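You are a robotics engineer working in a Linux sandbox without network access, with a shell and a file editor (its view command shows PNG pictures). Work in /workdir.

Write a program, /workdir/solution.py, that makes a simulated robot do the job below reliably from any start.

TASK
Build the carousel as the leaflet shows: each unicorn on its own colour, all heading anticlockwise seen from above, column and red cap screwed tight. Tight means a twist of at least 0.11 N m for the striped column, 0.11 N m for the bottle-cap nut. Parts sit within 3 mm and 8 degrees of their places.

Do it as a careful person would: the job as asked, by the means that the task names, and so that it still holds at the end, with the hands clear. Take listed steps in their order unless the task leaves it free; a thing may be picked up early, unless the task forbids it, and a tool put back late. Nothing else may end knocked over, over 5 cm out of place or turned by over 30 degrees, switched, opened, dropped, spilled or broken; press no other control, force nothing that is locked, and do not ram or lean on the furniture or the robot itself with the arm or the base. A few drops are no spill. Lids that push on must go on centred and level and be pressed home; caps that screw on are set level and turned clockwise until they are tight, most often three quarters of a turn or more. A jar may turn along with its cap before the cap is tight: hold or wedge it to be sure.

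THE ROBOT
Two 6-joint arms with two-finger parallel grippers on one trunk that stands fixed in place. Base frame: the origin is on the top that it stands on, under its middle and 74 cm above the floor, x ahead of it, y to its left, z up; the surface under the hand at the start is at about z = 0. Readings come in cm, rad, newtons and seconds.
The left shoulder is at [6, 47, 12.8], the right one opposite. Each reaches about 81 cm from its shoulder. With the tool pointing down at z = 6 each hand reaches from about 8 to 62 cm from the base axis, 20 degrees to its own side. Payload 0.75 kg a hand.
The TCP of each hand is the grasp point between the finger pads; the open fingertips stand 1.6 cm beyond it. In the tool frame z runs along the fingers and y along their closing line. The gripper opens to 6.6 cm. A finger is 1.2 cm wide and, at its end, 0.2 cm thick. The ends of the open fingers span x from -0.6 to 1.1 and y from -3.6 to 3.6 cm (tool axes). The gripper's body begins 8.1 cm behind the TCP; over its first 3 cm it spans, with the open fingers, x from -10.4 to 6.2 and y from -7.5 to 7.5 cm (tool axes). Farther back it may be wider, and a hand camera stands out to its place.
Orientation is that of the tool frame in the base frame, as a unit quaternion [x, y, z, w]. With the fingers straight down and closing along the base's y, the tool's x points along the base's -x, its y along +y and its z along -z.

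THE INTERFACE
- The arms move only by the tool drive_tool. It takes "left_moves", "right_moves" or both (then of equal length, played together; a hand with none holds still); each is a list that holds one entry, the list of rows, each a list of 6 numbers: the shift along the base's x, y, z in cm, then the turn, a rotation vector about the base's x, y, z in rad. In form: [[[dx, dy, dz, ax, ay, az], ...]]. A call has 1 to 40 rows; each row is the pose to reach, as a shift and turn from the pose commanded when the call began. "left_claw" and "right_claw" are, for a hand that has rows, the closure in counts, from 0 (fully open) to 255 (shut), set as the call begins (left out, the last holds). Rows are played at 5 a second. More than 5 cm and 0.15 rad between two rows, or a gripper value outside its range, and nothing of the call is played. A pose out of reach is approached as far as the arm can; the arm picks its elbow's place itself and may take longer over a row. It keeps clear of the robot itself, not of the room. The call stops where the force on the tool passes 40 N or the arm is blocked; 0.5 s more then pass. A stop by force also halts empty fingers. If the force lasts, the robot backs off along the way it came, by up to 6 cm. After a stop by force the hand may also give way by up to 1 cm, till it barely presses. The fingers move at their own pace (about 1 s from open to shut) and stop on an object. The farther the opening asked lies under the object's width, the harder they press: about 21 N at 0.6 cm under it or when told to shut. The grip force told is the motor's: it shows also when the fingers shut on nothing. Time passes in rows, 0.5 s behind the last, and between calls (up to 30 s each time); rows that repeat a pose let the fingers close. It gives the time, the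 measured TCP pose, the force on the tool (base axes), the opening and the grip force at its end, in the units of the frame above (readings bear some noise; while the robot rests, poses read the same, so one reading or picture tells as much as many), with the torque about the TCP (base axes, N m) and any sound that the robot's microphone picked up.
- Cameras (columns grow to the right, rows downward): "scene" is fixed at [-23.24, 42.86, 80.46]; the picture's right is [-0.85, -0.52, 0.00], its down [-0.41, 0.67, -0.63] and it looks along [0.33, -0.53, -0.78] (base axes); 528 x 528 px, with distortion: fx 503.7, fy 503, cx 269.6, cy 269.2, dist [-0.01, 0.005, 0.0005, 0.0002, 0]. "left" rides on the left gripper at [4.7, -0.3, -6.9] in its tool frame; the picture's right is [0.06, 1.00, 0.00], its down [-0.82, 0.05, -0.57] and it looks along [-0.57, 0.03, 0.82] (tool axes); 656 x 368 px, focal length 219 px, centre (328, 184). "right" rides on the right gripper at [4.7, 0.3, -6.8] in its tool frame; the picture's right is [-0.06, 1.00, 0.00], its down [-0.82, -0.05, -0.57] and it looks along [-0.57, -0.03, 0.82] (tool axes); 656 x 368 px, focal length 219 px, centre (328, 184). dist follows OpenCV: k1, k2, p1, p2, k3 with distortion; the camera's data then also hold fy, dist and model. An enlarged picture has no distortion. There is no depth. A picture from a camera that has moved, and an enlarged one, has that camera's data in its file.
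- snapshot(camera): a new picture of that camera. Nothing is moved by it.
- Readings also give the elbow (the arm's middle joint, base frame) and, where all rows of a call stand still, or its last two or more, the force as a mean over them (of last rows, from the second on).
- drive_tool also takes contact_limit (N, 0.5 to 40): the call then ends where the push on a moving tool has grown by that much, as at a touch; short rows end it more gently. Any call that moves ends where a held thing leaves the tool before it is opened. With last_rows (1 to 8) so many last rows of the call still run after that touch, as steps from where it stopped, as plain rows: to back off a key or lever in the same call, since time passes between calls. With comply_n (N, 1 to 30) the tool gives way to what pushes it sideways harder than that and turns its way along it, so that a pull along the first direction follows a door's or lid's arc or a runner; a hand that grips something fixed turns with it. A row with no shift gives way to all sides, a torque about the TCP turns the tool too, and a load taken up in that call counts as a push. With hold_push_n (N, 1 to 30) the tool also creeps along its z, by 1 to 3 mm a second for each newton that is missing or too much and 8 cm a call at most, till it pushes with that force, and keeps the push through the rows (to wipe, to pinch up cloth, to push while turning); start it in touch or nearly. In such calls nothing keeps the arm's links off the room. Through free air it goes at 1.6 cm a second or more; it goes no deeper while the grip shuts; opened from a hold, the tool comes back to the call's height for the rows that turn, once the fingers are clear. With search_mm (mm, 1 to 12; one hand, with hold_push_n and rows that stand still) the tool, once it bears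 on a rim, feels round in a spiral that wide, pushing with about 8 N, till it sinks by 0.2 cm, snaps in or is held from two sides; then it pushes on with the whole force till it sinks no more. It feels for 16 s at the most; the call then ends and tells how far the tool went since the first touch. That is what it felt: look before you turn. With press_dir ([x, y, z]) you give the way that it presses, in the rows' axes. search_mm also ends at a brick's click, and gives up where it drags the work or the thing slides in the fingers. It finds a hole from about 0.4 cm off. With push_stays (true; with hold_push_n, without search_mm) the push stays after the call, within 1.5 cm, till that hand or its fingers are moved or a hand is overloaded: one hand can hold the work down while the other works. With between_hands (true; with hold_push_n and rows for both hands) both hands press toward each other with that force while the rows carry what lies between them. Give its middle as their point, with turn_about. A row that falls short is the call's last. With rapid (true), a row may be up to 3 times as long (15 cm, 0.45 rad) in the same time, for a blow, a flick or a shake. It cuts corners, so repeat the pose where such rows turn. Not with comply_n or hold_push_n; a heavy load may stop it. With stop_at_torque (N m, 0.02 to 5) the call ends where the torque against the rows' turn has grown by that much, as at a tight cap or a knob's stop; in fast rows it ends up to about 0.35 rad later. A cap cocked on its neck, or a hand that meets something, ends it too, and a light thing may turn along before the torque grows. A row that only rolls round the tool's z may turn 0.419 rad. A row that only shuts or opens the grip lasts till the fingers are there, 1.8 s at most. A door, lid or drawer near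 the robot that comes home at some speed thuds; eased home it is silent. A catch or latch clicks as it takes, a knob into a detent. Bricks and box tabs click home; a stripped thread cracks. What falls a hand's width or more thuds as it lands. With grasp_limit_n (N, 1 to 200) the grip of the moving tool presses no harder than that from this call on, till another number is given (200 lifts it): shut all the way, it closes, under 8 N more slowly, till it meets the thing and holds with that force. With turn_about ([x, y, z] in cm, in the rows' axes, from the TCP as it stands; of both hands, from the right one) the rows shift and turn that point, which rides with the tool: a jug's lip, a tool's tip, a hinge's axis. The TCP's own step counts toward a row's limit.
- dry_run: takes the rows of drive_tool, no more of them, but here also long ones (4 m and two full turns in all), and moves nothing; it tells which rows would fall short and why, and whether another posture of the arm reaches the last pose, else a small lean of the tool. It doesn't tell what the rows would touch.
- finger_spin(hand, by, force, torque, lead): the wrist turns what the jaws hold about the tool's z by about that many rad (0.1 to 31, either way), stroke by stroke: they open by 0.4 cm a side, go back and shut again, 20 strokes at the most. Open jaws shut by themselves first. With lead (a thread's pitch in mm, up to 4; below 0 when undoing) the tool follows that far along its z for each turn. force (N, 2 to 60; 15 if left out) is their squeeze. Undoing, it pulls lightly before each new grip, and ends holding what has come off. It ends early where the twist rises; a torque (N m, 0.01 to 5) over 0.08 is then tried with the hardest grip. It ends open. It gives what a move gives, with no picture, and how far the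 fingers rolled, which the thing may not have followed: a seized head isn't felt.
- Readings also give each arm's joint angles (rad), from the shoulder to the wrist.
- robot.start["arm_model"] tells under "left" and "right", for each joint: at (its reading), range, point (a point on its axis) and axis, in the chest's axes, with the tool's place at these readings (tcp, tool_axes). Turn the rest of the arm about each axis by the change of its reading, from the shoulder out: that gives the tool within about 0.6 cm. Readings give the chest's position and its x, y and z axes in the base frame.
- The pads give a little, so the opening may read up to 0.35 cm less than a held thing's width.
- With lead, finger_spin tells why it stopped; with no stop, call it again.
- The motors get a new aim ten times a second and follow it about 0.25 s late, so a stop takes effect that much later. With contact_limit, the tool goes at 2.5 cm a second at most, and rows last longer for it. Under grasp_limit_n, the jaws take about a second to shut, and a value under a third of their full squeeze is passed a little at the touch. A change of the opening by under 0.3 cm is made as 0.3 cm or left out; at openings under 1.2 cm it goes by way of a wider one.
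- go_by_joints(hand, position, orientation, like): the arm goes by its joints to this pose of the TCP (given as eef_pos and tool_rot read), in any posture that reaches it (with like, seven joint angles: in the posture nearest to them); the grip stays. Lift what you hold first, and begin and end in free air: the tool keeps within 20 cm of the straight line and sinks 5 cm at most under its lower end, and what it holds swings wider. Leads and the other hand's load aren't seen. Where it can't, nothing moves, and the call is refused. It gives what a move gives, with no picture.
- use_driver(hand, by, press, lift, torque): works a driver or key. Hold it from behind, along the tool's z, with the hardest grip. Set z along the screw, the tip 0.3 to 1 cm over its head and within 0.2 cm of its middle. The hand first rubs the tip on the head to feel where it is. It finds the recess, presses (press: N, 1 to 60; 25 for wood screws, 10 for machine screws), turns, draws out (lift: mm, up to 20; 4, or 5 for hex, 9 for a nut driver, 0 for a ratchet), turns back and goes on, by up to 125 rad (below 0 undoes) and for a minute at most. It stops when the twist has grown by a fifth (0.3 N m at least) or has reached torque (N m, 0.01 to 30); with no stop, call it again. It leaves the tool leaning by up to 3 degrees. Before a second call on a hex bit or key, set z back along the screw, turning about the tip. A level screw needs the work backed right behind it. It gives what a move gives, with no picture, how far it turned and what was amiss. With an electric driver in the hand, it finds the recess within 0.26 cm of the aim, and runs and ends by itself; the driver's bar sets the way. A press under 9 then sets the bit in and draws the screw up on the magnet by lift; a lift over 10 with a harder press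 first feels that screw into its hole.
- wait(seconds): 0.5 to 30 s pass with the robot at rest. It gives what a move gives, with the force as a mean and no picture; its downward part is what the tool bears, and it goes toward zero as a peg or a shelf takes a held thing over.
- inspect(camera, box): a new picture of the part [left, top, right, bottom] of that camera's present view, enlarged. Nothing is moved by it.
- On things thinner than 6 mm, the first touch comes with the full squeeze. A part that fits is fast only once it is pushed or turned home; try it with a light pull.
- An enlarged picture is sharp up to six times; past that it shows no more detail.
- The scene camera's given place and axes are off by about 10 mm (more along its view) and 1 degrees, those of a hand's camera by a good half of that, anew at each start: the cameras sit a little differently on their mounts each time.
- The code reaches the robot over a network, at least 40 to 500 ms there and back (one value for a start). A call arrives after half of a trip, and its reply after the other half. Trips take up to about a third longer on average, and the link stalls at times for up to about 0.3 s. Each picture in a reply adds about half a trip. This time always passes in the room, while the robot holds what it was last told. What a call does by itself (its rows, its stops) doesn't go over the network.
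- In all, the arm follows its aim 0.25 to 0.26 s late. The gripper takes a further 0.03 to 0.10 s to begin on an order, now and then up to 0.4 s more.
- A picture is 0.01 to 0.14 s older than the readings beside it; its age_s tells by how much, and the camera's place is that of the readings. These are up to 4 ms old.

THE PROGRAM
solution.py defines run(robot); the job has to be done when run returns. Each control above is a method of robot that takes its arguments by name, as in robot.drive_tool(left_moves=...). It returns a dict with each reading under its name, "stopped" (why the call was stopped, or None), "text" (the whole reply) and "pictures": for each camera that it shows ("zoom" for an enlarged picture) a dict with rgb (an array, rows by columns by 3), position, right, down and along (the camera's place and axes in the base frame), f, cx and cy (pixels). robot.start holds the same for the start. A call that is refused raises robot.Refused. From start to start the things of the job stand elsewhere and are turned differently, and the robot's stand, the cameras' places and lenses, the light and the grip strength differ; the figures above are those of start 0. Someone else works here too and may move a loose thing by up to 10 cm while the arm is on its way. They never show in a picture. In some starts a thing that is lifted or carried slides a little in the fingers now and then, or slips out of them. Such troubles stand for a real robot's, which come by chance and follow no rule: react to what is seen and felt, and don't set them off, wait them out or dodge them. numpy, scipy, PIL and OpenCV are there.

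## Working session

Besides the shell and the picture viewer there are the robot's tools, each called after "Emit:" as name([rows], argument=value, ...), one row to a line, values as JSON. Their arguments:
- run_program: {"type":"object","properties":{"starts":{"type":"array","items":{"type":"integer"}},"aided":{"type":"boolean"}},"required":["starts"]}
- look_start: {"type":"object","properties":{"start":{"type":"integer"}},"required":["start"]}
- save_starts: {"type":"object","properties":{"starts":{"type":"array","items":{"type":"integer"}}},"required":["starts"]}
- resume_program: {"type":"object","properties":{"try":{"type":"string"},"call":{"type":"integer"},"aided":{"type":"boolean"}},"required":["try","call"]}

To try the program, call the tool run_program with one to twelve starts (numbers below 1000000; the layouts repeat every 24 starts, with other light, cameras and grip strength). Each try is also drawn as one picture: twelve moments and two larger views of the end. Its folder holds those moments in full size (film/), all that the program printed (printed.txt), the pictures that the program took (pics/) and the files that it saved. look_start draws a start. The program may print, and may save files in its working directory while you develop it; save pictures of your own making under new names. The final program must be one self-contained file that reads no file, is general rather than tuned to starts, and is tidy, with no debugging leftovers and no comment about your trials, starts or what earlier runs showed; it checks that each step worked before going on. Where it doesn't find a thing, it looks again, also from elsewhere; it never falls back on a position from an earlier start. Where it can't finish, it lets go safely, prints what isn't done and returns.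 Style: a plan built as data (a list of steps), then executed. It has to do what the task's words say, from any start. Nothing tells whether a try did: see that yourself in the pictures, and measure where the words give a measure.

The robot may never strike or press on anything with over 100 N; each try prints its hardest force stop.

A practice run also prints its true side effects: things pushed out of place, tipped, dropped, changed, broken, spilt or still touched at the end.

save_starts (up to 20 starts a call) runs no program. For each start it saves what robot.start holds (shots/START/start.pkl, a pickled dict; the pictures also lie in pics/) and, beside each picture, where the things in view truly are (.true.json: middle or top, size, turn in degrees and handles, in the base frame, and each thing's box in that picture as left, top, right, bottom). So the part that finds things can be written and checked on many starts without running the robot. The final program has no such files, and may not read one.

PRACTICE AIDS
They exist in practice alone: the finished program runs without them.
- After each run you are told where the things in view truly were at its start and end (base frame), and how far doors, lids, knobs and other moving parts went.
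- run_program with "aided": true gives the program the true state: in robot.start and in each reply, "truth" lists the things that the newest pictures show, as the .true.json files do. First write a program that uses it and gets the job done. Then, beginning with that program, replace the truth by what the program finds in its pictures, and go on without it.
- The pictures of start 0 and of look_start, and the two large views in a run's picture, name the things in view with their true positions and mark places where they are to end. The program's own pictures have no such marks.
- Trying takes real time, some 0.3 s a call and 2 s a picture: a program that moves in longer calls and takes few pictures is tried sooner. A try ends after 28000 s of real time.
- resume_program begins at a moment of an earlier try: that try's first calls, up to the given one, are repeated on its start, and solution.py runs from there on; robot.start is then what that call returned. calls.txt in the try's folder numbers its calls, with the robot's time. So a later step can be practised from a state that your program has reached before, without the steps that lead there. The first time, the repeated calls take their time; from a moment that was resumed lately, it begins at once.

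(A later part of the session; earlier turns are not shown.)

```bash
cd /workdir/s; cat c_parts.py
```

```text
# ---------------------------------------------------------------- the parts
# Each has its origin in the middle of its underside. level is where that lies in the finished carousel.

COLOURS = ['pink', 'yellow', 'green', 'blue', 'purple']  # the deck's fields, anticlockwise
STUD = .39
TIP = 1.6  # the fingertips, beyond the grasp point
SQUASH = .7  # how much thinner a unicorn looks between the fingers
OWN_SHRINK = .12  # keeps a part from hiding its own outline
FLOOR, SLOT_RADIUS, SLOT_TOP = .44, 5.605, 1.61  # on the deck


def rings(n, *sizes):
    return np.concatenate([ring(n) * radius + z * UP for radius, z in sizes])


def stud_outline(low, top, eye):
    end = circle(.29, top, 16, '!wood').facing(eye, -1, .2)
    return flanks(STUD, low + .3, top - .2, eye, 20, '!wood') + [end]


def bore_outline(top):
    return [circle(.44, top - .11, 20, darker=1), circle(.56, top, 20, 'wood', 'wood', weight=.3)]


class Part:
    """A part made of upright cylinders: radius, bottom, top, and the place of the axis if it is off the middle."""
    name, solids, level, turns, lean = '', [], 0., [0], .03
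    thread, wobble = 0., (.03, .03, .001)  # how far it screws down; how far off its turn may be once it is on
    flat, play = False, (.35, (.06, .06, .03))  # play: how far off its pose in the fingers may be
    feel, bite = [(0, -.8)], .35  # its way in (to the side, up) from where it begins to engage; how deep it must get
    asides = [0]  # how far to the side the hand goes for a look at it
    width, hold, pitches = 0., (0, 0, 0), [0]  # between the pads; the pad's point that meets the axis, and how high

    def __init__(self):
        self.T, self.held = None, False
        self.cylinders = [(solid + (0, 0))[:5] for solid in self.solids]
        self.skin = np.concatenate([ring(int(7 + 4 * r)) * r + [x, y, z] for r, low, high, x, y in self.cylinders
                                    for z in np.linspace(low, high, int((high - low) / (1 + r / 2)) + 2)])

    @property
    def size(self):
        return np.ptp(self.skin, axis=0).max()

    @property
    def broad(self):
        return self.size > 13

    @property
    def slack(self):
        """How far off a guess of its turn may be, about each of its axes."""
        return np.array([self.lean, self.lean, .3 if len(self.turns) > 1 else .001])

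    @property
    def place(self):
        return self.T[:3, 3]

    def frame(self, margin=1.):
        """Points around the part, for a picture to take in."""
        return moved(self.T, self.skin + margin * np.sign(self.skin - self.skin.mean(0)))

    def grasp(self, yaw, pitch=0):
        """A tool pose, in the part's frame, for taking it."""
        x, z, height = self.hold
        return hand_pose(height * UP, yaw, pitch) @ pose((-x, 0, -z))

    def grasps(self):
        return [self.grasp(yaw, pitch) for pitch in self.pitches for yaw in range(0, 360, 8)]

    def clearance(self, grasp):
        """How far above this grasp the fingertips clear the part."""
        return max(self.skin[:, 2].max() - grasp[2, 3] + TIP, 2.5)

    def upright(self, T):
        """The upright pose in which the part is held at the same point as in T."""
        return yawed(yaw_of(T), moved(T, self.hold[2] * UP) - self.hold[2] * UP)

    def squared(self, grip):
        """The pose in the tool frame that the shutting fingers push the part into."""
        z = unit(grip[:3, 2] * [1, 0, 1])
        x = unit(np.cross(grip[:3, 1] * [not self.flat, 1, not self.flat], z))
        return pose(grip[:3, 3] * [1, 0, 1], np.c_[x, np.cross(z, x), z])

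    def distance(self, X):
        """How far points lie outside the part."""
        sides = np.array([(norm(X[:, :2] - [x, y]) - r, np.maximum(low - X[:, 2], X[:, 2] - high))
                          for r, low, high, x, y in self.cylinders])
        return (np.linalg.norm(sides.clip(0), axis=1) + sides.max(1).clip(None, 0)).min(0)

    def hides(self, X, eye, shrink=0.):
        """Whether the part stands between points and the eye."""
        way, hidden = eye - X, np.zeros(len(X), bool)
        rise = np.where(np.abs(way[:, 2]) < 1e-6, 1e-6, way[:, 2])
        for r, low, high, x, y in self.cylinders:
            enter, leave = np.sort([(z - X[:, 2]) / rise for z in (low + shrink, high - shrink)], axis=0).clip(0, 1)
            off = X[:, :2] - [x, y]
            nearest = np.clip(-(off * way[:, :2]).sum(1) / (norm(way[:, :2]) ** 2 + 1e-9), enter, leave)
            hidden |= (leave > enter) & (norm(off + way[:, :2] * nearest[:, None]) < r - shrink)
        return hidden

    def outline(self, eye):
        edges = merged(self.edges(eye))
        hidden = self.hides(np.concatenate([edge.X for edge in edges]), eye, OWN_SHRINK)
        for edge, gone in zip(edges, np.split(hidden, np.cumsum([len(edge.X) for edge in edges]))):
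            edge.shown &= ~gone
        return edges


class Base(Part):
    name, solids = 'base', [(8, 0, 1.8), (7.7, 1.8, 2.2), (7.18, 2.2, 2.7), (6.9, 2.7, 3.03), (STUD + .15, 3.03, 7.6)]
    spots = [(rings(6, (3, 3), (6, 3)), 'wood', 1), (rings(16, (7.4, 2.2)), 'wood', 1),
             (rings(20, (9.2, 1.5)), '!wood', .85)]

    def edges(self, eye):
        upper = rounded_rim(7.18, 3.03, .44, eye, 90, 'wood', '!wood')
        behind = upper.X + (upper.X - eye) * ((upper.X[:, 2] - 2.1) / (eye[2] - upper.X[:, 2]))[:, None]
        upper.shown &= norm(behind[:, :2]) > 8
        return [rounded_rim(8, 2.2, .445, eye, 90, 'wood', '!wood'), upper,
                circle(7.18, 2.2, 70, 'wood', 'wood', weight=.3).facing(eye, 1, .3),
                circle(STUD, 3.03, 12, '!wood', 'wood', weight=.5).facing(eye)] + stud_outline(3.03, 7.6, eye)

    def outline(self, eye):
        edges = self.edges(eye)
        for edge in edges[:3]:
            edge.shown &= ~self.hides(edge.X, eye, OWN_SHRINK)
        return edges


class Spacer(Part):
    name, solids, level, lean = 'spacer', [(1.3, 0, 1.4)], 3.03, .3
    width, hold, pitches = 2.6, (.35, 1, .95), [0, 15, 30]
    spots = [(rings(6, (.2, 1.25)), 'hole', .9), (rings(10, (.95, 1.4)), 'wood', 1),
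             (rings(10, (.95, 1.4)), '!hole', .9)]

    def edges(self, eye):
        return [circle(1.3, 1.4, 50, 'wood'), circle(1.3, 0, 50, 'wood', weight=.4).facing(eye, 1, .1),
                *flanks(1.3, .1, 1.3, eye, 8, 'wood'), *bore_outline(1.4)]


class Deck(Part):
    name, level, turns = 'deck', 4.43, range(0, 360, 15)
    width, hold, pitches = 2.8, (.35, 1, 1.45), [0, 15]
    solids = [(7, 0, FLOOR), (1.4, FLOOR, 2)] + [
        (.56, FLOOR, SLOT_TOP, *moved(yawed(72 * k), [SLOT_RADIUS, y, 0])[:2]) for k in range(5) for y in (-.35, .35)]
    spots = [(np.array([r * bearing(72 * k + a) + FLOOR * UP for r in (2.8, 5.9) for a in (-22, 22)]),
              colour + ' glare', 1) for k, colour in enumerate(COLOURS)]

    @staticmethod
    def slot(colour):
        """Where the unicorn of that colour stands on the deck."""
        return yawed(72 * COLOURS.index(colour)) @ yawed(90, (SLOT_RADIUS, 0, .4))

    def edges(self, eye):
        edges = [circle(7, FLOOR, 70, 'white', '!white', weight=.3).facing(eye, -1),
                 circle(7, 0, 70, 'grey', weight=.3).facing(eye, 1, .3), circle(1.4, 2, 40, 'wood'), *bore_outline(2)]
        half = np.pi / 5 - .037
        for k, colour in enumerate(COLOURS):
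            middle, u, v = 2 * np.pi * k / 5, bearing(72 * k), bearing(72 * k + 90)
            mouth, paint = u * SLOT_RADIUS + SLOT_TOP * UP, colour + ' glare'
            edges.append(circle(6.8, FLOOR, 20, paint, '!' + colour, arc=(middle - .93 * half, middle + .93 * half)))
            for sign in (-1, 1):
                spoke = bearing(np.degrees(middle + sign * half))
                edges.append(line(2 * spoke + FLOOR * UP, 6.5 * spoke + FLOOR * UP, 14, sign * np.cross(UP, spoke),
                                  paint, '!' + colour))
                for out, along, n in ((.172 * u, .38 * v, 8), (.476 * v, .12 * u, 3)):
                    side = mouth + sign * out
                    edges.append(line(side - along, side + along, n, sign * unit(out), 'any', paint, darker=1))
                for out, along, n in ((.495 * u, .7 * v, 10), (.8 * v, .42 * u, 6)):
                    side = mouth + sign * out
                    edges.append(line(side - along, side + along, n, sign * unit(out), paint, paint,
                                      darker=-1).facing(eye, 1, .2))
        return edges


class Column(Part):
    name, solids, level = 'column', [(1.25, 0, 8.5), (STUD, 8.5, 12.4)], 6.5
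    width, hold, thread = 2.5, (.25, 0, 7), .5
    side = np.outer(np.linspace(.8, 6.5, 13), UP)
    spots = [(side, 'purple', .6), (side, '!purple', .3), (rings(8, (.9, 8.5)), 'wood', .9),
             (rings(10, (2.4, 8.5)), '!purple', .85)]

    def edges(self, eye):
        return [circle(1.235, 8.5, 40, 'wood'), circle(1.235, 0, 40, 'wood', weight=.5).facing(eye, 1, .05),
                *flanks(1.255, .6, 8, eye, 40, 'purple white'), *stud_outline(8.5, 12.4, eye)]


class Canopy(Part):
    name, level = 'canopy', 13.27
    width, hold, pitches, feel, bite = 2.7, (.35, 1, 4.15), [15, 25], [(0, -2.7)], 2.2
    solids = [(7.2, 0, .96), (5.2, .96, 1.7), (3.2, 1.7, 2.5), (1.348, 2.5, 4.8)]
    roof = np.r_[rings(17, (3.5, 2.4)), rings(23, (6.3, 1.3))]
    spots = [(roof, 'pink', .6), (roof, '!pink', .35), (roof, 'pink white', 1), (rings(6, (.95, 4.8)), 'wood ribs', .9),
             (rings(14, (8.3, .5)), '!pink', 1)]

    def edges(self, eye):
        apex, slope, stripes = 3.7 * UP, .381, 'pink white'
        rim, distance = circle(7.2, .96, 120, stripes, '!pink'), max(norm(eye[:2]), 1e-6)
        rim.shown &= slope * rim.out @ eye + eye[2] > apex[2]
        edges = [rim, circle(7.2, 0, 90, stripes, '!pink').facing(eye, 1, .3),
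                 *flanks(7.2, .05, .7, eye, 14, stripes, '!pink'), circle(1.348, 4.8, 40, 'wood'),
                 circle(1.348, 3.19, 30, 'wood', stripes, weight=.5).facing(eye),
                 *flanks(1.348, 3.4, 4.7, eye, 6, 'wood', '!wood'), *bore_outline(4.8)]
        cosine = (apex[2] - eye[2]) / slope / distance
        for sign in (-1, 1) if abs(cosine) < .9 else ():
            u = bearing(np.degrees(np.arctan2(eye[1], eye[0]) + sign * np.arccos(cosine)))
            down = u - slope * UP
            edges.append(line(apex + 1.6 * down, apex + 7 * down, 24, unit(slope * u + UP), stripes, '!pink'))
        return edges


class Cap(Part):
    name, solids, level, lean = 'cap', [(1.5, 0, 1.4)], 18.07, .3
    width, hold, pitches, thread, bite = 3, (.3, 1, .95), [0, 15, 30, 37], .4, .22
    spots = [(rings(4, (.4, 1.4), (1.1, 1.4)), 'red', 1), (rings(10, (2.6, .7)), '!red', .9)]

    def edges(self, eye):
        return [rounded_rim(1.47, 1.4, .1, eye, 50, 'ribs', '!red'), circle(1.5, 0, 50, 'ribs', '!red').facing(eye),
                *flanks(1.5, .1, 1.2, eye, 12, 'ribs', '!red')]


class Unicorn(Part):
    """A flat figure on a stick, heading along its x."""
    turns, width, hold, asides = range(0, 360, 15), .35, (.35, .8, 4.1), [4.5, -4.5]
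    flat, play, wobble = True, ((.3, .03, .3), (.008, .06, .008)), (.06, .06, .15)
    feel, bite = [(0, -.15), (.3, -.2), (-.3, -.25), (.3, -.3), (0, -.35), (0, -1.1)], .6
    # Runs of its rim: paint, half the thickness, corners (x, z).
    rim = [('wood', .145, [(-.45, 3.3), (-.45, .14), (-.3, 0), (.3, 0), (.45, .14)]),
           ('coat', .2, [(.45, 3.32), (.71, 2.28), (.91, 2.18), (1.11, 2.29), (1.03, 3.3), (1.48, 3.16), (1.39, 2.42),
                         (1.58, 2.26), (1.79, 2.37), (1.92, 3.38), (1.4, 3.74), (1.49, 4.03), (1.42, 4.63),
                         (1.58, 5.13), (2.21, 4.95), (2.43, 5.12), (2.42, 5.41)]),
           ('horn', .145, [(1.73, 5.94), (2.06, 7.11)]),
           ('coat', .2, [(1.42, 6.13), (1.15, 6.12), (.93, 6.53)]),
           ('grey', .155, [(.91, 6.2), (.68, 6.08)]),
           ('coat', .2, [(-.06, 4.94), (-1.12, 4.83)]),
           ('grey', .155, [(-1.47, 4.69), (-2.21, 4.59), (-2.4, 4.34), (-2.28, 3.33), (-2.1, 3.33), (-1.82, 4.08)]),
           ('coat', .2, [(-1.68, 4.17), (-1.65, 3.87), (-1.54, 3.49), (-2.14, 2.4), (-1.99, 2.19), (-1.75, 2.21),
                         (-1.09, 3.32)])]
    solids = [(.45, 0, 3.3), (.8, 2.2, 4.8, -1.6, 0), (.8, 3.3, 5.5), (.8, 2.2, 7.1, 1.6, 0)]

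    def __init__(self, colour):
        super().__init__()
        self.colour, self.name = colour, f'{colour} unicorn'
        self.corners = np.array([(x, 0, z) for _, _, run in self.rim for x, z in run])
        self.sides = [(colour if paint == 'coat' else paint, half) for paint, half, run in self.rim for _ in run]
        self.skin = np.concatenate([self.corners + [0, y, 0] for y in (-.2, .2)])
        figure = np.ones((500, 500), np.uint8)
        cv2.fillPoly(figure, [np.round(self.corners[:, ::2] * 40 + [250, 100]).astype(np.int32)], 0)
        self.outside = np.subtract(*(cv2.distanceTransform(side, cv2.DIST_L2, 5) for side in (figure, 1 - figure))) / 40
        body = [(-1.3, 4.2), (-.9, 3.7), (0, 3.6), (.9, 3.8), (1, 4.5), (1.2, 5.3), (1.9, 5.4), (-1.8, 2.6), (1.6, 2.9)]
        head = [(1.2, 5.3), (1.9, 5.4), (1.5, 5.8), (2.2, 5.2), (1.7, 6.2), (1.85, 6.6)]
        self.spots = [(np.array([(x, 0, z) for x, z in body]), colour, 1),
                      (np.array([(x, y, 6) for x in (-1.5, 0) for y in (-1.3, 1.3)] + [(-3.4, 0, 4), (3.4, 0, 4)]),
                       '!' + colour, .7),
                      (np.array([(x, 0, z) for x, z in head]), colour + ' horn', 1)]

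    def grasps(self):
        return [self.grasp(yaw, pitch) for yaw in (0, 180) for pitch in (-27, 27)]

    def prods(self):
        """Tool poses, in its frame, at which the shut fingers touch its horn from the front."""
        return [hand_pose((2.8, 0, 7.1), yaw) @ pose((-.4, 0, -.4)) for yaw in (90, 270, 70, 110, 250, 290)]

    def off_rim(self, X):
        cell = X[..., ::2] * 40 + [250, 100]
        within = cell.clip(0, 499)
        return self.outside[within[..., 1].astype(int), within[..., 0].astype(int)] + norm(cell - within) / 40

    def distance(self, X):
        return np.hypot(self.off_rim(X).clip(0), (np.abs(X[:, 1]) - .2).clip(0))

    def hides(self, X, eye, shrink=0.):
        way = unit(eye - X)
        drift = np.where(np.abs(way[:, 1]) < 1e-4, 1e-4, way[:, 1])
        half = np.abs(X[:, 1]) - .005 if shrink == OWN_SHRINK else .2
        enter, leave = np.sort([(-half - X[:, 1]) / drift, (half - X[:, 1]) / drift], axis=0).clip(0, norm(X) + 7)
        rays = X + way * np.linspace(enter, leave, 24)[..., None]
        return (leave > enter) & (self.off_rim(rays) < .05 - shrink).any(0)

    def edges(self, eye):
        near = np.array([0, np.sign(eye[1]) or 1, 0])
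        ends = np.roll(self.corners, -1, 0)
        outs = unit(np.cross([0, 1, 0], ends - self.corners))
        seen = ((eye - self.corners) * outs).sum(1) > 0
        edges, over_deck = [], self.place[2] > 3  # there it stands before its own colour
        for k, (a, b, out, (paint, half)) in enumerate(zip(self.corners, ends, outs, self.sides)):
            half *= SQUASH if self.held else 1
            paints = (paint, '!' + paint if paint == self.colour and not over_deck else 'any')
            a, b, n = .95 * a + .05 * b, .05 * a + .95 * b, int(norm(b - a) / .12) + 2
            if seen[k]:
                edges.append(line(a - half * near, b - half * near, n, -near, *paints))
            if seen[k] != (abs(eye[1]) > half):
                edges.append(line(a + half * near, b + half * near, n, near if seen[k] else out, *paints))
            corner, before = self.corners[k], self.sides[k - 1][0]
            if seen[k] and seen[k - 1] and before != paint:
                edges.append(line(corner - .08 * near, corner + .08 * near, 3, unit(a - b), paint, before))
        return edges


class Trunk(Part):
    name, solids = 'trunk', [(5.7, 0, 8), (3.3, 8, 56), (8.5, 0, 16, 4, 47), (8.5, 0, 16, 4, -47)]


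# ---------------------------------------------------------------- finding parts

def paint_scores(views, part, places):
    """How much the pictures look like the part at each of its turns and each of these places, from 0 to 1."""
    total, count = np.zeros((2, len(part.turns), len(places)))
    for view in views:
        spread = int(round(.2 * view.focal / max(view.T[2, 3], 12)))
        maps = [view.paint(paint, spread * (paint[0] != '!')) for _, paint, _ in part.spots]
        for k, turn in enumerate(part.turns):
            score, shown = np.ones(len(places)), []
            for (points, _, expected), likes in zip(part.spots, maps):
                uv = view.project(places[:, None] + moved(yawed(turn), points))
                sees = view.sees(uv)
                score *= np.minimum((likes[view.pixels(uv)] * sees).sum(1) / sees.sum(1).clip(1) / expected, 1.05)
                shown.append(sees.mean(1))
            weight = (np.min(shown, axis=0) > .3) * np.mean(shown, axis=0) ** 2
            total[k] += score * weight
            count[k] += weight
    return total / (count + .4)


def candidates(views, part, low, high, others=(), most=3):
    """The likeliest upright poses of a part between two corners and clear of other parts, best first, with scores."""
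    step = np.clip(part.size / 14, .3, 1.)
    places = np.stack(np.meshgrid(*[np.arange(a, b + .01, step) for a, b in zip(low, high)]), -1).reshape(-1, 3)
    points, paint, _ = part.spots[0]
    if not part.broad:
        middle = places + points.mean(0) * UP
        places = places[sum(view.paint(paint, 6)[view.pixels(view.project(middle))] for view in views) > .3]
    for other in others:
        places = places[other.distance(moved(inv(other.T), places + .3 * UP)) > .8]
    if not len(places):
        return []
    scores, found = paint_scores(views, part, places), []
    while len(found) < most and scores.max() > .08:
        turn, k = np.unravel_index(scores.argmax(), scores.shape)
        found.append((scores[turn, k], yawed(part.turns[turn], places[k])))
        scores[:, norm(places - places[k]) < part.size / 2] = 0
    return found
```

```bash
cd /workdir/s; cat d_arm.py; cat ../w/t38.py
```

```text
# ---------------------------------------------------------------- the arms

JOINTS = [0, 1, 3, 4, 5, 6]
OPEN = 6.6
ROLL = 2.8  # how far the wrist turns either way
STIFFNESS = 20000  # of the big joints, in N cm for each radian
LEAD = .125 / (2 * np.pi)  # the threads' way for each radian


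def finger_outline(opening):
    """The edges of both fingers that the hand's camera sees, in the tool frame."""
    edges = []
    for sign in (-1, 1):
        near, far, root, back, heel = (np.array([x, sign * (y + opening / 2), z]) for x, y, z in (
            (.99, -.005, 1.61), (.031, -.018, 1.594), (-1.549, .426, -2.7), (.989, .193, 1.61), (1.557, 1.432, -1.2)))
        edges += [line(.9 * near + .1 * far, .1 * near + .9 * far, 14, (0, -sign, 0), 'black', 'lit', darker=1),
                  line(.97 * far + .03 * root, root, 40, (0, -sign, 0), 'black', 'lit', darker=1),
                  line(.97 * back + .03 * heel, heel, 40, (1, 0, 0), 'black', 'lit', darker=1)]
    return edges


def cover_fingers(view, opening):
    """Masks the fingers in a view from their own hand, given in the tool frame."""
    corners = np.array([(.99, 0, 1.61), (.03, 0, 1.59), (-2.7, .75, -5.8), (-2.7, 20, -5.8), (1.8, 40, -2.3),
                        (1.8, 1.9, -2.3), (.99, .19, 1.61)]) + [0, opening / 2, 0]
    for sign in (-1, 1):
        uv = np.round(view.project(corners * [1, sign, 1])).clip(-30000, 30000).astype(np.int32)
        cv2.fillPoly(view.covered, [uv], 1)
        cv2.polylines(view.covered, [uv], True, 1, 5)


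# The hand's convex pieces, each between two rectangles (x, x, y, y, z): finger, its root, rail, camera, motor, wrist.
HAND = np.array([((0, 1, 0, .2, TIP), (-2.7, 2.8, 0, 3.2, -6)), ((-2.7, 2.8, 0, 3.2, -6), (-2.7, 2.8, 0, 3.2, -8)),
                 ((-2.7, 2.7, -7.5, 7.5, -8.1), (-3.5, 3.5, -7.5, 7.5, -12)),
                 ((3.2, 6.2, -2.2, 2.2, -6.5), (3.2, 6.5, -2.2, 2.2, -11)),
                 ((-10.4, -3.5, -2.5, 2.5, -9), (-10.4, -3.5, -2.5, 2.5, -15)),
                 ((-3.5, 3.5, -3.5, 3.5, -12), (-3.5, 3.5, -3.5, 3.5, -23))])


def hand_pieces(opening):
    """Points that fill each piece of the hand."""
    pieces = [np.array([(x, y, z) for x0, x1, y0, y1, z in np.linspace(*piece, 4)
                        for x in (x0, (x0 + x1) / 2, x1) for y in (y0, (y0 + y1) / 2, y1)]) for piece in HAND]
    return [(piece + [0, opening / 2, 0]) * [1, sign, 1] for piece in pieces[:2] for sign in (-1, 1)] + pieces[2:]


def hand_distance(X, opening):
    """How far points, given in the tool frame, lie from the hand."""
    x, y, z = X[:, 0], np.abs(X[:, 1]) - opening / 2 * (np.arange(len(HAND)) < 2)[:, None], X[:, 2]
    front, back = HAND.transpose(1, 2, 0)[..., None]
    x0, x1, y0, y1, z0 = front + (back - front) * ramp(z, front[4], back[4])
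    return np.sqrt(((x - x.clip(x0, x1)) ** 2 + (y - y.clip(y0, y1)) ** 2 + (z - z0) ** 2).min(0))


class Arm:
    """One arm with its camera. Its poses are the true ones, as far as the flaws of its joints are known."""

    def __init__(self, robot, readings, side):
        self.robot, self.readings, self.side = robot, readings, side
        model = robot.start['arm_model'][side]
        chest = pose(readings['chest position'], np.transpose(readings['chest axes']))
        self.zero, self.limits = np.array(model['at'])[JOINTS], np.array(model['range'])[JOINTS]
        self.limits[3:5] = [-1.9, 1.9], [.3, self.limits[4, 1]]
        self.pivots = moved(chest, model['point'])[JOINTS]
        self.axes = unit(np.array(model['axis'])[JOINTS] @ chest[:3, :3].T)
        self.home = chest @ pose(model['tcp'], Rotation.from_matrix(np.transpose(model['tool_axes'])).as_matrix())
        self.shoulder = self.pivots[1]
        self.flaws = np.zeros(12)  # each joint's offset, then its sag under load
        self.lens = View(robot.start['pictures'][side]).moved(inv(self.chain(self.q)[0]))  # in the tool frame
        self.sign = np.sign(self.shoulder[1])
        self.clockwise = np.sign(self.axes[5] @ self.home[:3, 2])  # the sense of the last joint
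        self.tint = np.ones(3, np.float32)  # the camera's colour cast
        self.aim, self.trim = self.q, np.zeros(6)  # the joints' command, and how far off it they were found to rest
        self.cleared = {}  # what the robot has told about poses near its shoulder
        self.load, self.grip = None, None  # the part in the hand, and its pose in the tool frame

    def reading(self, name):
        return np.array(self.readings[f'{self.side}_{name}'])

    def call(self, control, **arguments):
        try:
            reply = getattr(self.robot, control)(**arguments)
        except self.robot.Refused as refusal:
            raise Trouble(f'the {self.side} arm refused: {refusal}') from None
        self.readings.update({key: value for key, value in reply.items() if key != 'pictures'})
        if self.load:
            self.load.T = self.tool @ self.grip
        return reply

    def chain(self, q):
        """The tool's pose and Jacobian of a flawless arm."""
        T, pivots, axes = np.eye(4), np.zeros((6, 3)), np.zeros((6, 3))
        for i in range(6):
            pivots[i], axes[i] = moved(T, self.pivots[i]), T[:3, :3] @ self.axes[i]
            R = cv2.Rodrigues(axes[i] * (q[i] - self.zero[i]))[0]
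            T = pose(pivots[i] - R @ pivots[i], R) @ T
        T = T @ self.home
        return T, np.r_[np.cross(axes, T[:3, 3] - pivots).T, axes.T]

    def bend(self, q):
        """By how much the joints stand off their readings."""
        T, J = self.chain(q)
        load = J.T @ np.r_[-UP, np.cross(T[:3, :3] @ [-1, 0, -12], -UP)] / 40
        return self.flaws[:6] + self.flaws[6:] * load

    def tool_at(self, q):
        return self.chain(q + self.bend(q))[0]

    @property
    def q(self):
        q = self.reading('joint angles')[JOINTS]
        T, J = self.chain(q)
        return q + np.linalg.lstsq(J[:3], self.reading('eef_pos') - T[:3, 3], rcond=.05)[0]

    @property
    def tool(self):
        return self.tool_at(self.q)

    @property
    def opening(self):
        return float(self.reading('opening'))

    def holds(self, part):
        return max(.35 * part.width, part.width - .45) < self.opening < part.width + .25

    def solve(self, T, near=None):
        """The joint readings that put the tool at T, or None if it is out of reach."""
        wrist = moved(T, [0, 0, -norm(self.home[:3, 3] - self.pivots[4])]) - self.shoulder
        if norm(wrist) > norm(self.pivots[2] - self.shoulder) + norm(self.pivots[4] - self.pivots[2]) - .4:
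            return None
        if near is None:
            was = self.pivots[4] - self.shoulder
            swing = wrap(np.arctan2(wrist[1], wrist[0]) - np.arctan2(was[1], was[0])) * self.axes[0, 2]
            q = np.array([self.zero[0] + swing, norm(wrist) / 30 - 1.5, 3.6 - norm(wrist) / 22, 0, 1.5, 0])
            q[5] = rotvec(inv(self.chain(q)[0]) @ T)[2] * self.clockwise
        else:
            q = near + self.bend(near)
        weights = np.repeat([1, 20], 3)
        for _ in range(40):
            there, J = self.chain(q)
            miss, J = gap_to(there, T) * weights, J * weights[:, None]
            if norm(miss) < .003:
                q = q - self.bend(q - self.bend(q))
                q = wrap(q) if near is None else q
                within, spare = q.clip(self.limits[:, 0] + .03, self.limits[:, 1] - .03), 0 if near is None else .06
                return within if (np.abs(within - q) <= [0, 0, 0, 0, 0, spare]).all() else None
            step = np.linalg.solve(J.T @ J + .3 * np.eye(6), J.T @ miss)
            q += step * min(1, .4 / np.abs(step).max())
        return None

    def ease(self, q):
        """A mark for a posture: 0 for a comfortable one, less for one that is stretched or twisted."""
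        return -float(3 * ramp(q[2], .7, .2) + ramp(abs(q[3]), .5, 1.8) + 2 * ramp(q[4], .7, .3) + ramp(q[4], 1.9, 2.2)
                      + ramp(abs(q[5]), .5, 3) + ramp(abs(q[5]), 2.8, 3))

    def clears_itself(self, T):
        """Whether the hand gets down to T without meeting the robot's own body."""
        key, q = T.round(1).tobytes(), self.solve(T)
        if key not in self.cleared and q[2] > 2.2:
            poses = [self.chain(p)[0] for p in np.linspace(self.aim, self.solve(raised(T, 7), q), 12)]
            rows = [gap_to(poses[0], there).tolist() for there in poses[1:] + [raised(self.chain(q)[0], -.7)]]
            self.cleared[key] = f'{len(rows)} (' not in self.call('dry_run', **{f'{self.side}_moves': [rows]})['text']
        return self.cleared.get(key, True)

    def straight(self, q, T, pace=1.):
        """Joint readings along the straight way from q to T, or None."""
        start, path = self.tool_at(q), []
        gap = gap_to(start, T)
        n = int(max(norm(gap[:3]) / pace, norm(gap[3:]) / .1)) + 1
        for i in range(n):
            q = self.solve(between(start, T, (i + 1) / n), q)
            if q is None:
                return None
            path.append(q)
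        return path

    def rows(self, a, b):
        """How many rows the way by the joints from a to b takes at full pace."""
        poses = [self.chain(q)[0] for q in np.linspace(a, b, 9)]
        gaps = np.array([gap_to(A, B) for A, B in zip(poses, poses[1:])])
        return int(8 * max(norm(gaps[:, :3]).max() / 3.5, norm(gaps[:, 3:]).max() / .115)) + 1

    def droop(self, q):
        """By how much the joints rest off their command, and the half width of their friction."""
        sag = np.array([0, .0155 + .016 * q[1], .0065, 0, 0, 0])
        return sag + self.trim, np.array([.003, .006 + .6 * sag[1], .007, .003, .005, .004])

    def anchor(self):
        """Gives the arm a known command that leaves it where it is."""
        self.trim *= 0
        aim = self.q - self.droop(self.q)[0]
        T = self.chain(aim)[0]
        with suppress(Trouble):
            self.call('go_by_joints', hand=self.side, position=T[:3, 3].tolist(),
                      orientation=Rotation.from_matrix(T[:3, :3]).as_quat().tolist(),
                      like=self.reading('joint angles').tolist())
            self.aim = aim

    def steps(self, a, b):
        """The joint commands that lead from a to b in rows of a length that is allowed."""
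        gap = gap_to(self.chain(a)[0], self.chain(b)[0])
        rows = abs(b[5] - a[5]) / .4 if (a[:5] == b[:5]).all() else max(norm(gap[:3]) / 4.7, norm(gap[3:]) / .145)
        return np.linspace(a, b, int(rows) + 2)[1:]

    def command(self, aims, opening=None, **options):
        """Plays a list of joint commands. Tells why it was stopped, if it was."""
        if opening is not None:
            options[f'{self.side}_claw'] = int(round(255 * (1 - min(opening, OPEN) / OPEN)))
        aims = [aim for a, b in zip([self.aim, *aims], aims) for aim in self.steps(a, b)]
        for first in range(0, len(aims), 24):
            start, batch = self.chain(self.aim)[0], aims[first:first + 24]
            rows = [gap_to(start, self.chain(aim)[0]).tolist() for aim in batch]
            stopped = self.call('drive_tool', **{f'{self.side}_moves': [rows]}, **options)['stopped']
            self.aim = batch[-1]
            if stopped:
                self.aim = self.q
                self.anchor()
            if self.load and not self.holds(self.load):
                raise Trouble(f'the {self.load.name} slipped out of the {self.side} hand')
            if stopped:
                return stopped

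    def play(self, path, **options):
        """Moves along a list of joint readings, with the joints' sag and friction made up for."""
        path = [self.q, *path, path[-1]]
        steps = np.diff(path[:-1], axis=0)
        aims = []
        for q, step in zip(path, [steps[0], *steps, steps[-1]]):
            sag, friction = self.droop(q)
            aims.append(q - sag + .9 * friction * np.clip(step / (.2 * np.abs(step[:5]).max() + .0003), -1, 1))
        return self.command(aims + [path[-1] - sag], **options)

    def way_to(self, *poses, pace=1.):
        path = [self.q]
        for T in poses:
            leg = self.straight(path[-1], T, pace)
            if leg is None:
                raise Trouble(f'the {self.side} hand cannot reach that far')
            path += leg
        return path[1:]

    def slide(self, T, pace=1., **options):
        return self.play(self.way_to(T, pace=pace), **options)

    def settle(self, T, within=.12, rise=1.):
        """Comes down to T through free air, again and again until it rests near enough."""
        path = self.way_to(T)
        for _ in range(5):
            if self.play(path):
                raise Trouble(f'the {self.side} hand met something')
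            self.trim = np.clip(self.trim + .7 * (self.q - path[-1]), -.02, .02)
            miss = norm(gap_to(self.tool, T) * [1, 1, .5, 5, 5, 2])
            if miss < within:
                return
            if miss > .8:
                self.anchor()
            top = self.straight(path[-1], raised(T, rise), 2) or path
            aside = np.maximum(.012 - np.abs(top[-1] - path[-1]), 0) * np.sign(self.q - path[-1])
            path = [path[-1] + share * (top[-1] - path[-1] + aside) for share in (.5, 1, .75, .5, .25, 0)]
        if norm(gap_to(self.tool, T)[:3]) > .7:
            raise Trouble(f'the {self.side} hand does not get to its place')

    def set_opening(self, opening):
        if abs(opening - self.opening) > .1:
            self.command([self.aim] * (5 if abs(opening - self.opening) > 2.5 else 3), opening)

    def wind_back(self):
        """Turns the last joint alone anticlockwise, as far as it goes."""
        self.command([np.r_[self.aim[:5], -self.clockwise * ROLL]])

    def circling(self, axis, turns, push):
        """Leans down with push (N), and gives the commands that then turn the hand clockwise about an upright axis."""
        path, start = [self.q], self.tool
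        for turn in turns:
            path.append(self.solve(pose(axis - turn * LEAD * UP, -turn * UP) @ pose(-axis) @ start, path[-1]))
            if path[-1] is None:
                raise Trouble(f'the {self.side} hand cannot turn that far')
        self.trim *= 0
        aims = np.array(path) - self.droop(path[0])[0] - push * self.chain(path[0])[1][2] / STIFFNESS
        self.command(list(np.linspace(self.aim, aims[0], 4)[1:]))
        return list(aims[2:])

    def relax(self):
        self.command([self.q - self.droop(self.q)[0]] * 2)

    def spin(self, axis, push):
        """Turns as far as the wrist goes. Tells whether the twist rose before that."""
        angle = max(ROLL - self.clockwise * self.q[5], .1)
        aims = self.circling(axis, np.linspace(0, angle, int(angle / .14) + 2), push)
        stopped = self.command(aims, stop_at_torque=.1)
        self.relax()
        return bool(stopped)

    def wring(self, axis, push, wanted):
        """Turns on in small steps until the wrist bears the twist wanted. Gives the most that it bore twice running."""
        twists = [0]
        for aim in self.circling(axis, np.arange(0, 1.2, .05), push):
            self.command([aim] * 2)
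            twists.append(-self.reading('wrist_torque') @ self.tool[:3, 2])
            if min(twists[-2:]) > wanted:
                break
        self.relax()
        return np.minimum(twists[1:], twists[:-1]).max()

    def aimed(self, point, yaw, elevation, distance, off=20):
        """The tool pose from which the camera looks down at a point, off degrees beside the fingers' direction."""
        T, slope = hand_pose((0, 0, 0), yaw, 90 - elevation - off), np.radians(elevation)
        eye = point - distance * (bearing(yaw) * np.cos(slope) - UP * np.sin(slope))
        return shifted(T, eye - moved(T, self.lens.T[:3, 3]))

    def heading(self, point):
        """The yaw of the way from the shoulder to a point."""
        return np.degrees(np.arctan2(point[1] - self.shoulder[1], point[0] - self.shoulder[0]))

    def body(self):
        """Points on the hand and the forearm."""
        tool = self.tool
        forearm = np.linspace(moved(tool, [0, 0, -20]), self.reading('elbow'), 10)
        return np.concatenate([moved(tool, piece) for piece in hand_pieces(self.opening)]
                              + [forearm + 3 * way for way in np.r_[np.eye(3), -np.eye(3)]])

    def picture(self, box=None):
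        """A picture whose camera pose is given in the tool frame, as mounted by design."""
        if box is None:
            view = View(self.call('snapshot', camera=self.side)['pictures'][self.side])
        else:
            view = View(self.call('inspect', camera=self.side, box=[int(round(b)) for b in box])['pictures']['zoom'])
        return view.moved(inv(self.chain(self.q)[0]))

    def find_mount(self):
        """Works out from the fingers' outlines how the camera really sits on the hand."""
        self.set_opening(OPEN)
        self.lens = self.picture()
        middle = self.lens.project([0, 0, 0])
        shots = [(self.lens, self.opening)]
        for opening in (4.5, 2.5):
            self.set_opening(opening)
            shots.append((self.picture(np.r_[middle - [131, 74], middle + [131, 74]]), self.opening))
        across, along = np.linspace(-1.4, 1.4, 5), np.linspace(-2.4, 2.4, 7)
        guesses = [pose(self.lens.T[:3, :3] @ (x, y, z)) for x in across for y in across for z in along]
        fits = [Fit([self.lens], lambda eye: finger_outline(shots[0][1]), guess, (.5, .01)) for guess in guesses]
        best = max(fits, key=lambda fit: fit.merit)
        if best.share < .6:
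            raise Trouble(f'the {self.side} camera does not make out the fingers')
        x = np.r_[best.T[:3, 3], rotvec(best.T)]
        for reach in (4, 2):
            finds = [find_edges(view, finger_outline(opening), pose(x[:3], x[3:]), reach)[0] for view, opening in shots]

            def misses(x):
                return np.concatenate([x / np.repeat([.6, .01], 3)] + [
                    ((uv - view.project(moved(pose(x[:3], x[3:]), X))) * normal).sum(1) / .4
                    for (view, _), (X, uv, normal, _) in zip(shots, finds)])
            x = least_squares(misses, x, loss='soft_l1').x
        self.lens = self.lens.moved(inv(pose(x[:3], x[3:])))
        cover_fingers(self.lens, OPEN)
        return best.share

    def look(self, at=None):
        """A view in the base frame with the fingers masked, enlarged to the points given."""
        tool, box = self.tool, None
        if at is not None:
            size = np.array(self.lens.covered.shape[::-1])
            uv = self.lens.project(moved(inv(tool), at)).clip(0, size)
            span = np.maximum(uv.max(0) - uv.min(0), size / 5)
            span = size * (span / size).max()
            corner = ((uv.max(0) + uv.min(0) - span) / 2).clip(0, size - span)
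            box = np.r_[corner, corner + span] if span[0] < .9 * size[0] else None
        view = self.picture(box)
        view.T, view.image = self.lens.T, view.image / self.tint
        cover_fingers(view, self.opening)
        view.arm, view.q = self, self.q
        return view.moved(tool)
import glob,sys,re,numpy as np
part=sys.argv[1]
rows=[]
for pre in sys.argv[2:]:
  for r in sorted(glob.glob(f'/workdir/runs/{pre}_*')):
    L=open(r+'/log.txt').read().split('\n'); cur=False; take=''; n=0
    for l in L:
        if '== ' in l and 'recover' not in l: cur=f'== {part} on' in l
        if not cur: continue
        m=re.search(r'take (\w+) \w+ grip (\[.*?\]) (\[.*?\])',l)
        if m: take=f'{m[1][0]} p{np.degrees(np.arccos(-eval(m[3])[2])):.0f}'
        m=re.search(r'press_to (\w+) to (\S+) at (\S+) F (\[.*?\])',l)
        if m and m[1]=='False': take+=f' X{m[3]}'
        m=re.search(r'insert (\[.*?\]) (\[.*?\]) F (\[.*?\])',l)
        if m: rows.append((eval(m[1])[2],f'{r.split("/")[-1].replace("start","")} {take} h{eval(m[1])[2]:.2f} off{np.hypot(*eval(m[1])[:2]):.2f} Fz{eval(m[3])[2]:.0f}'))
rows.sort(key=lambda x:-x[0])
print('\n'.join(x[1] for x in rows[:14])); print(len(rows),np.percentile([x[0] for x in rows],[0,10,50,90]).round(2)); print([x[1] for x in rows[14:] if 'X' in x[1]])
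```

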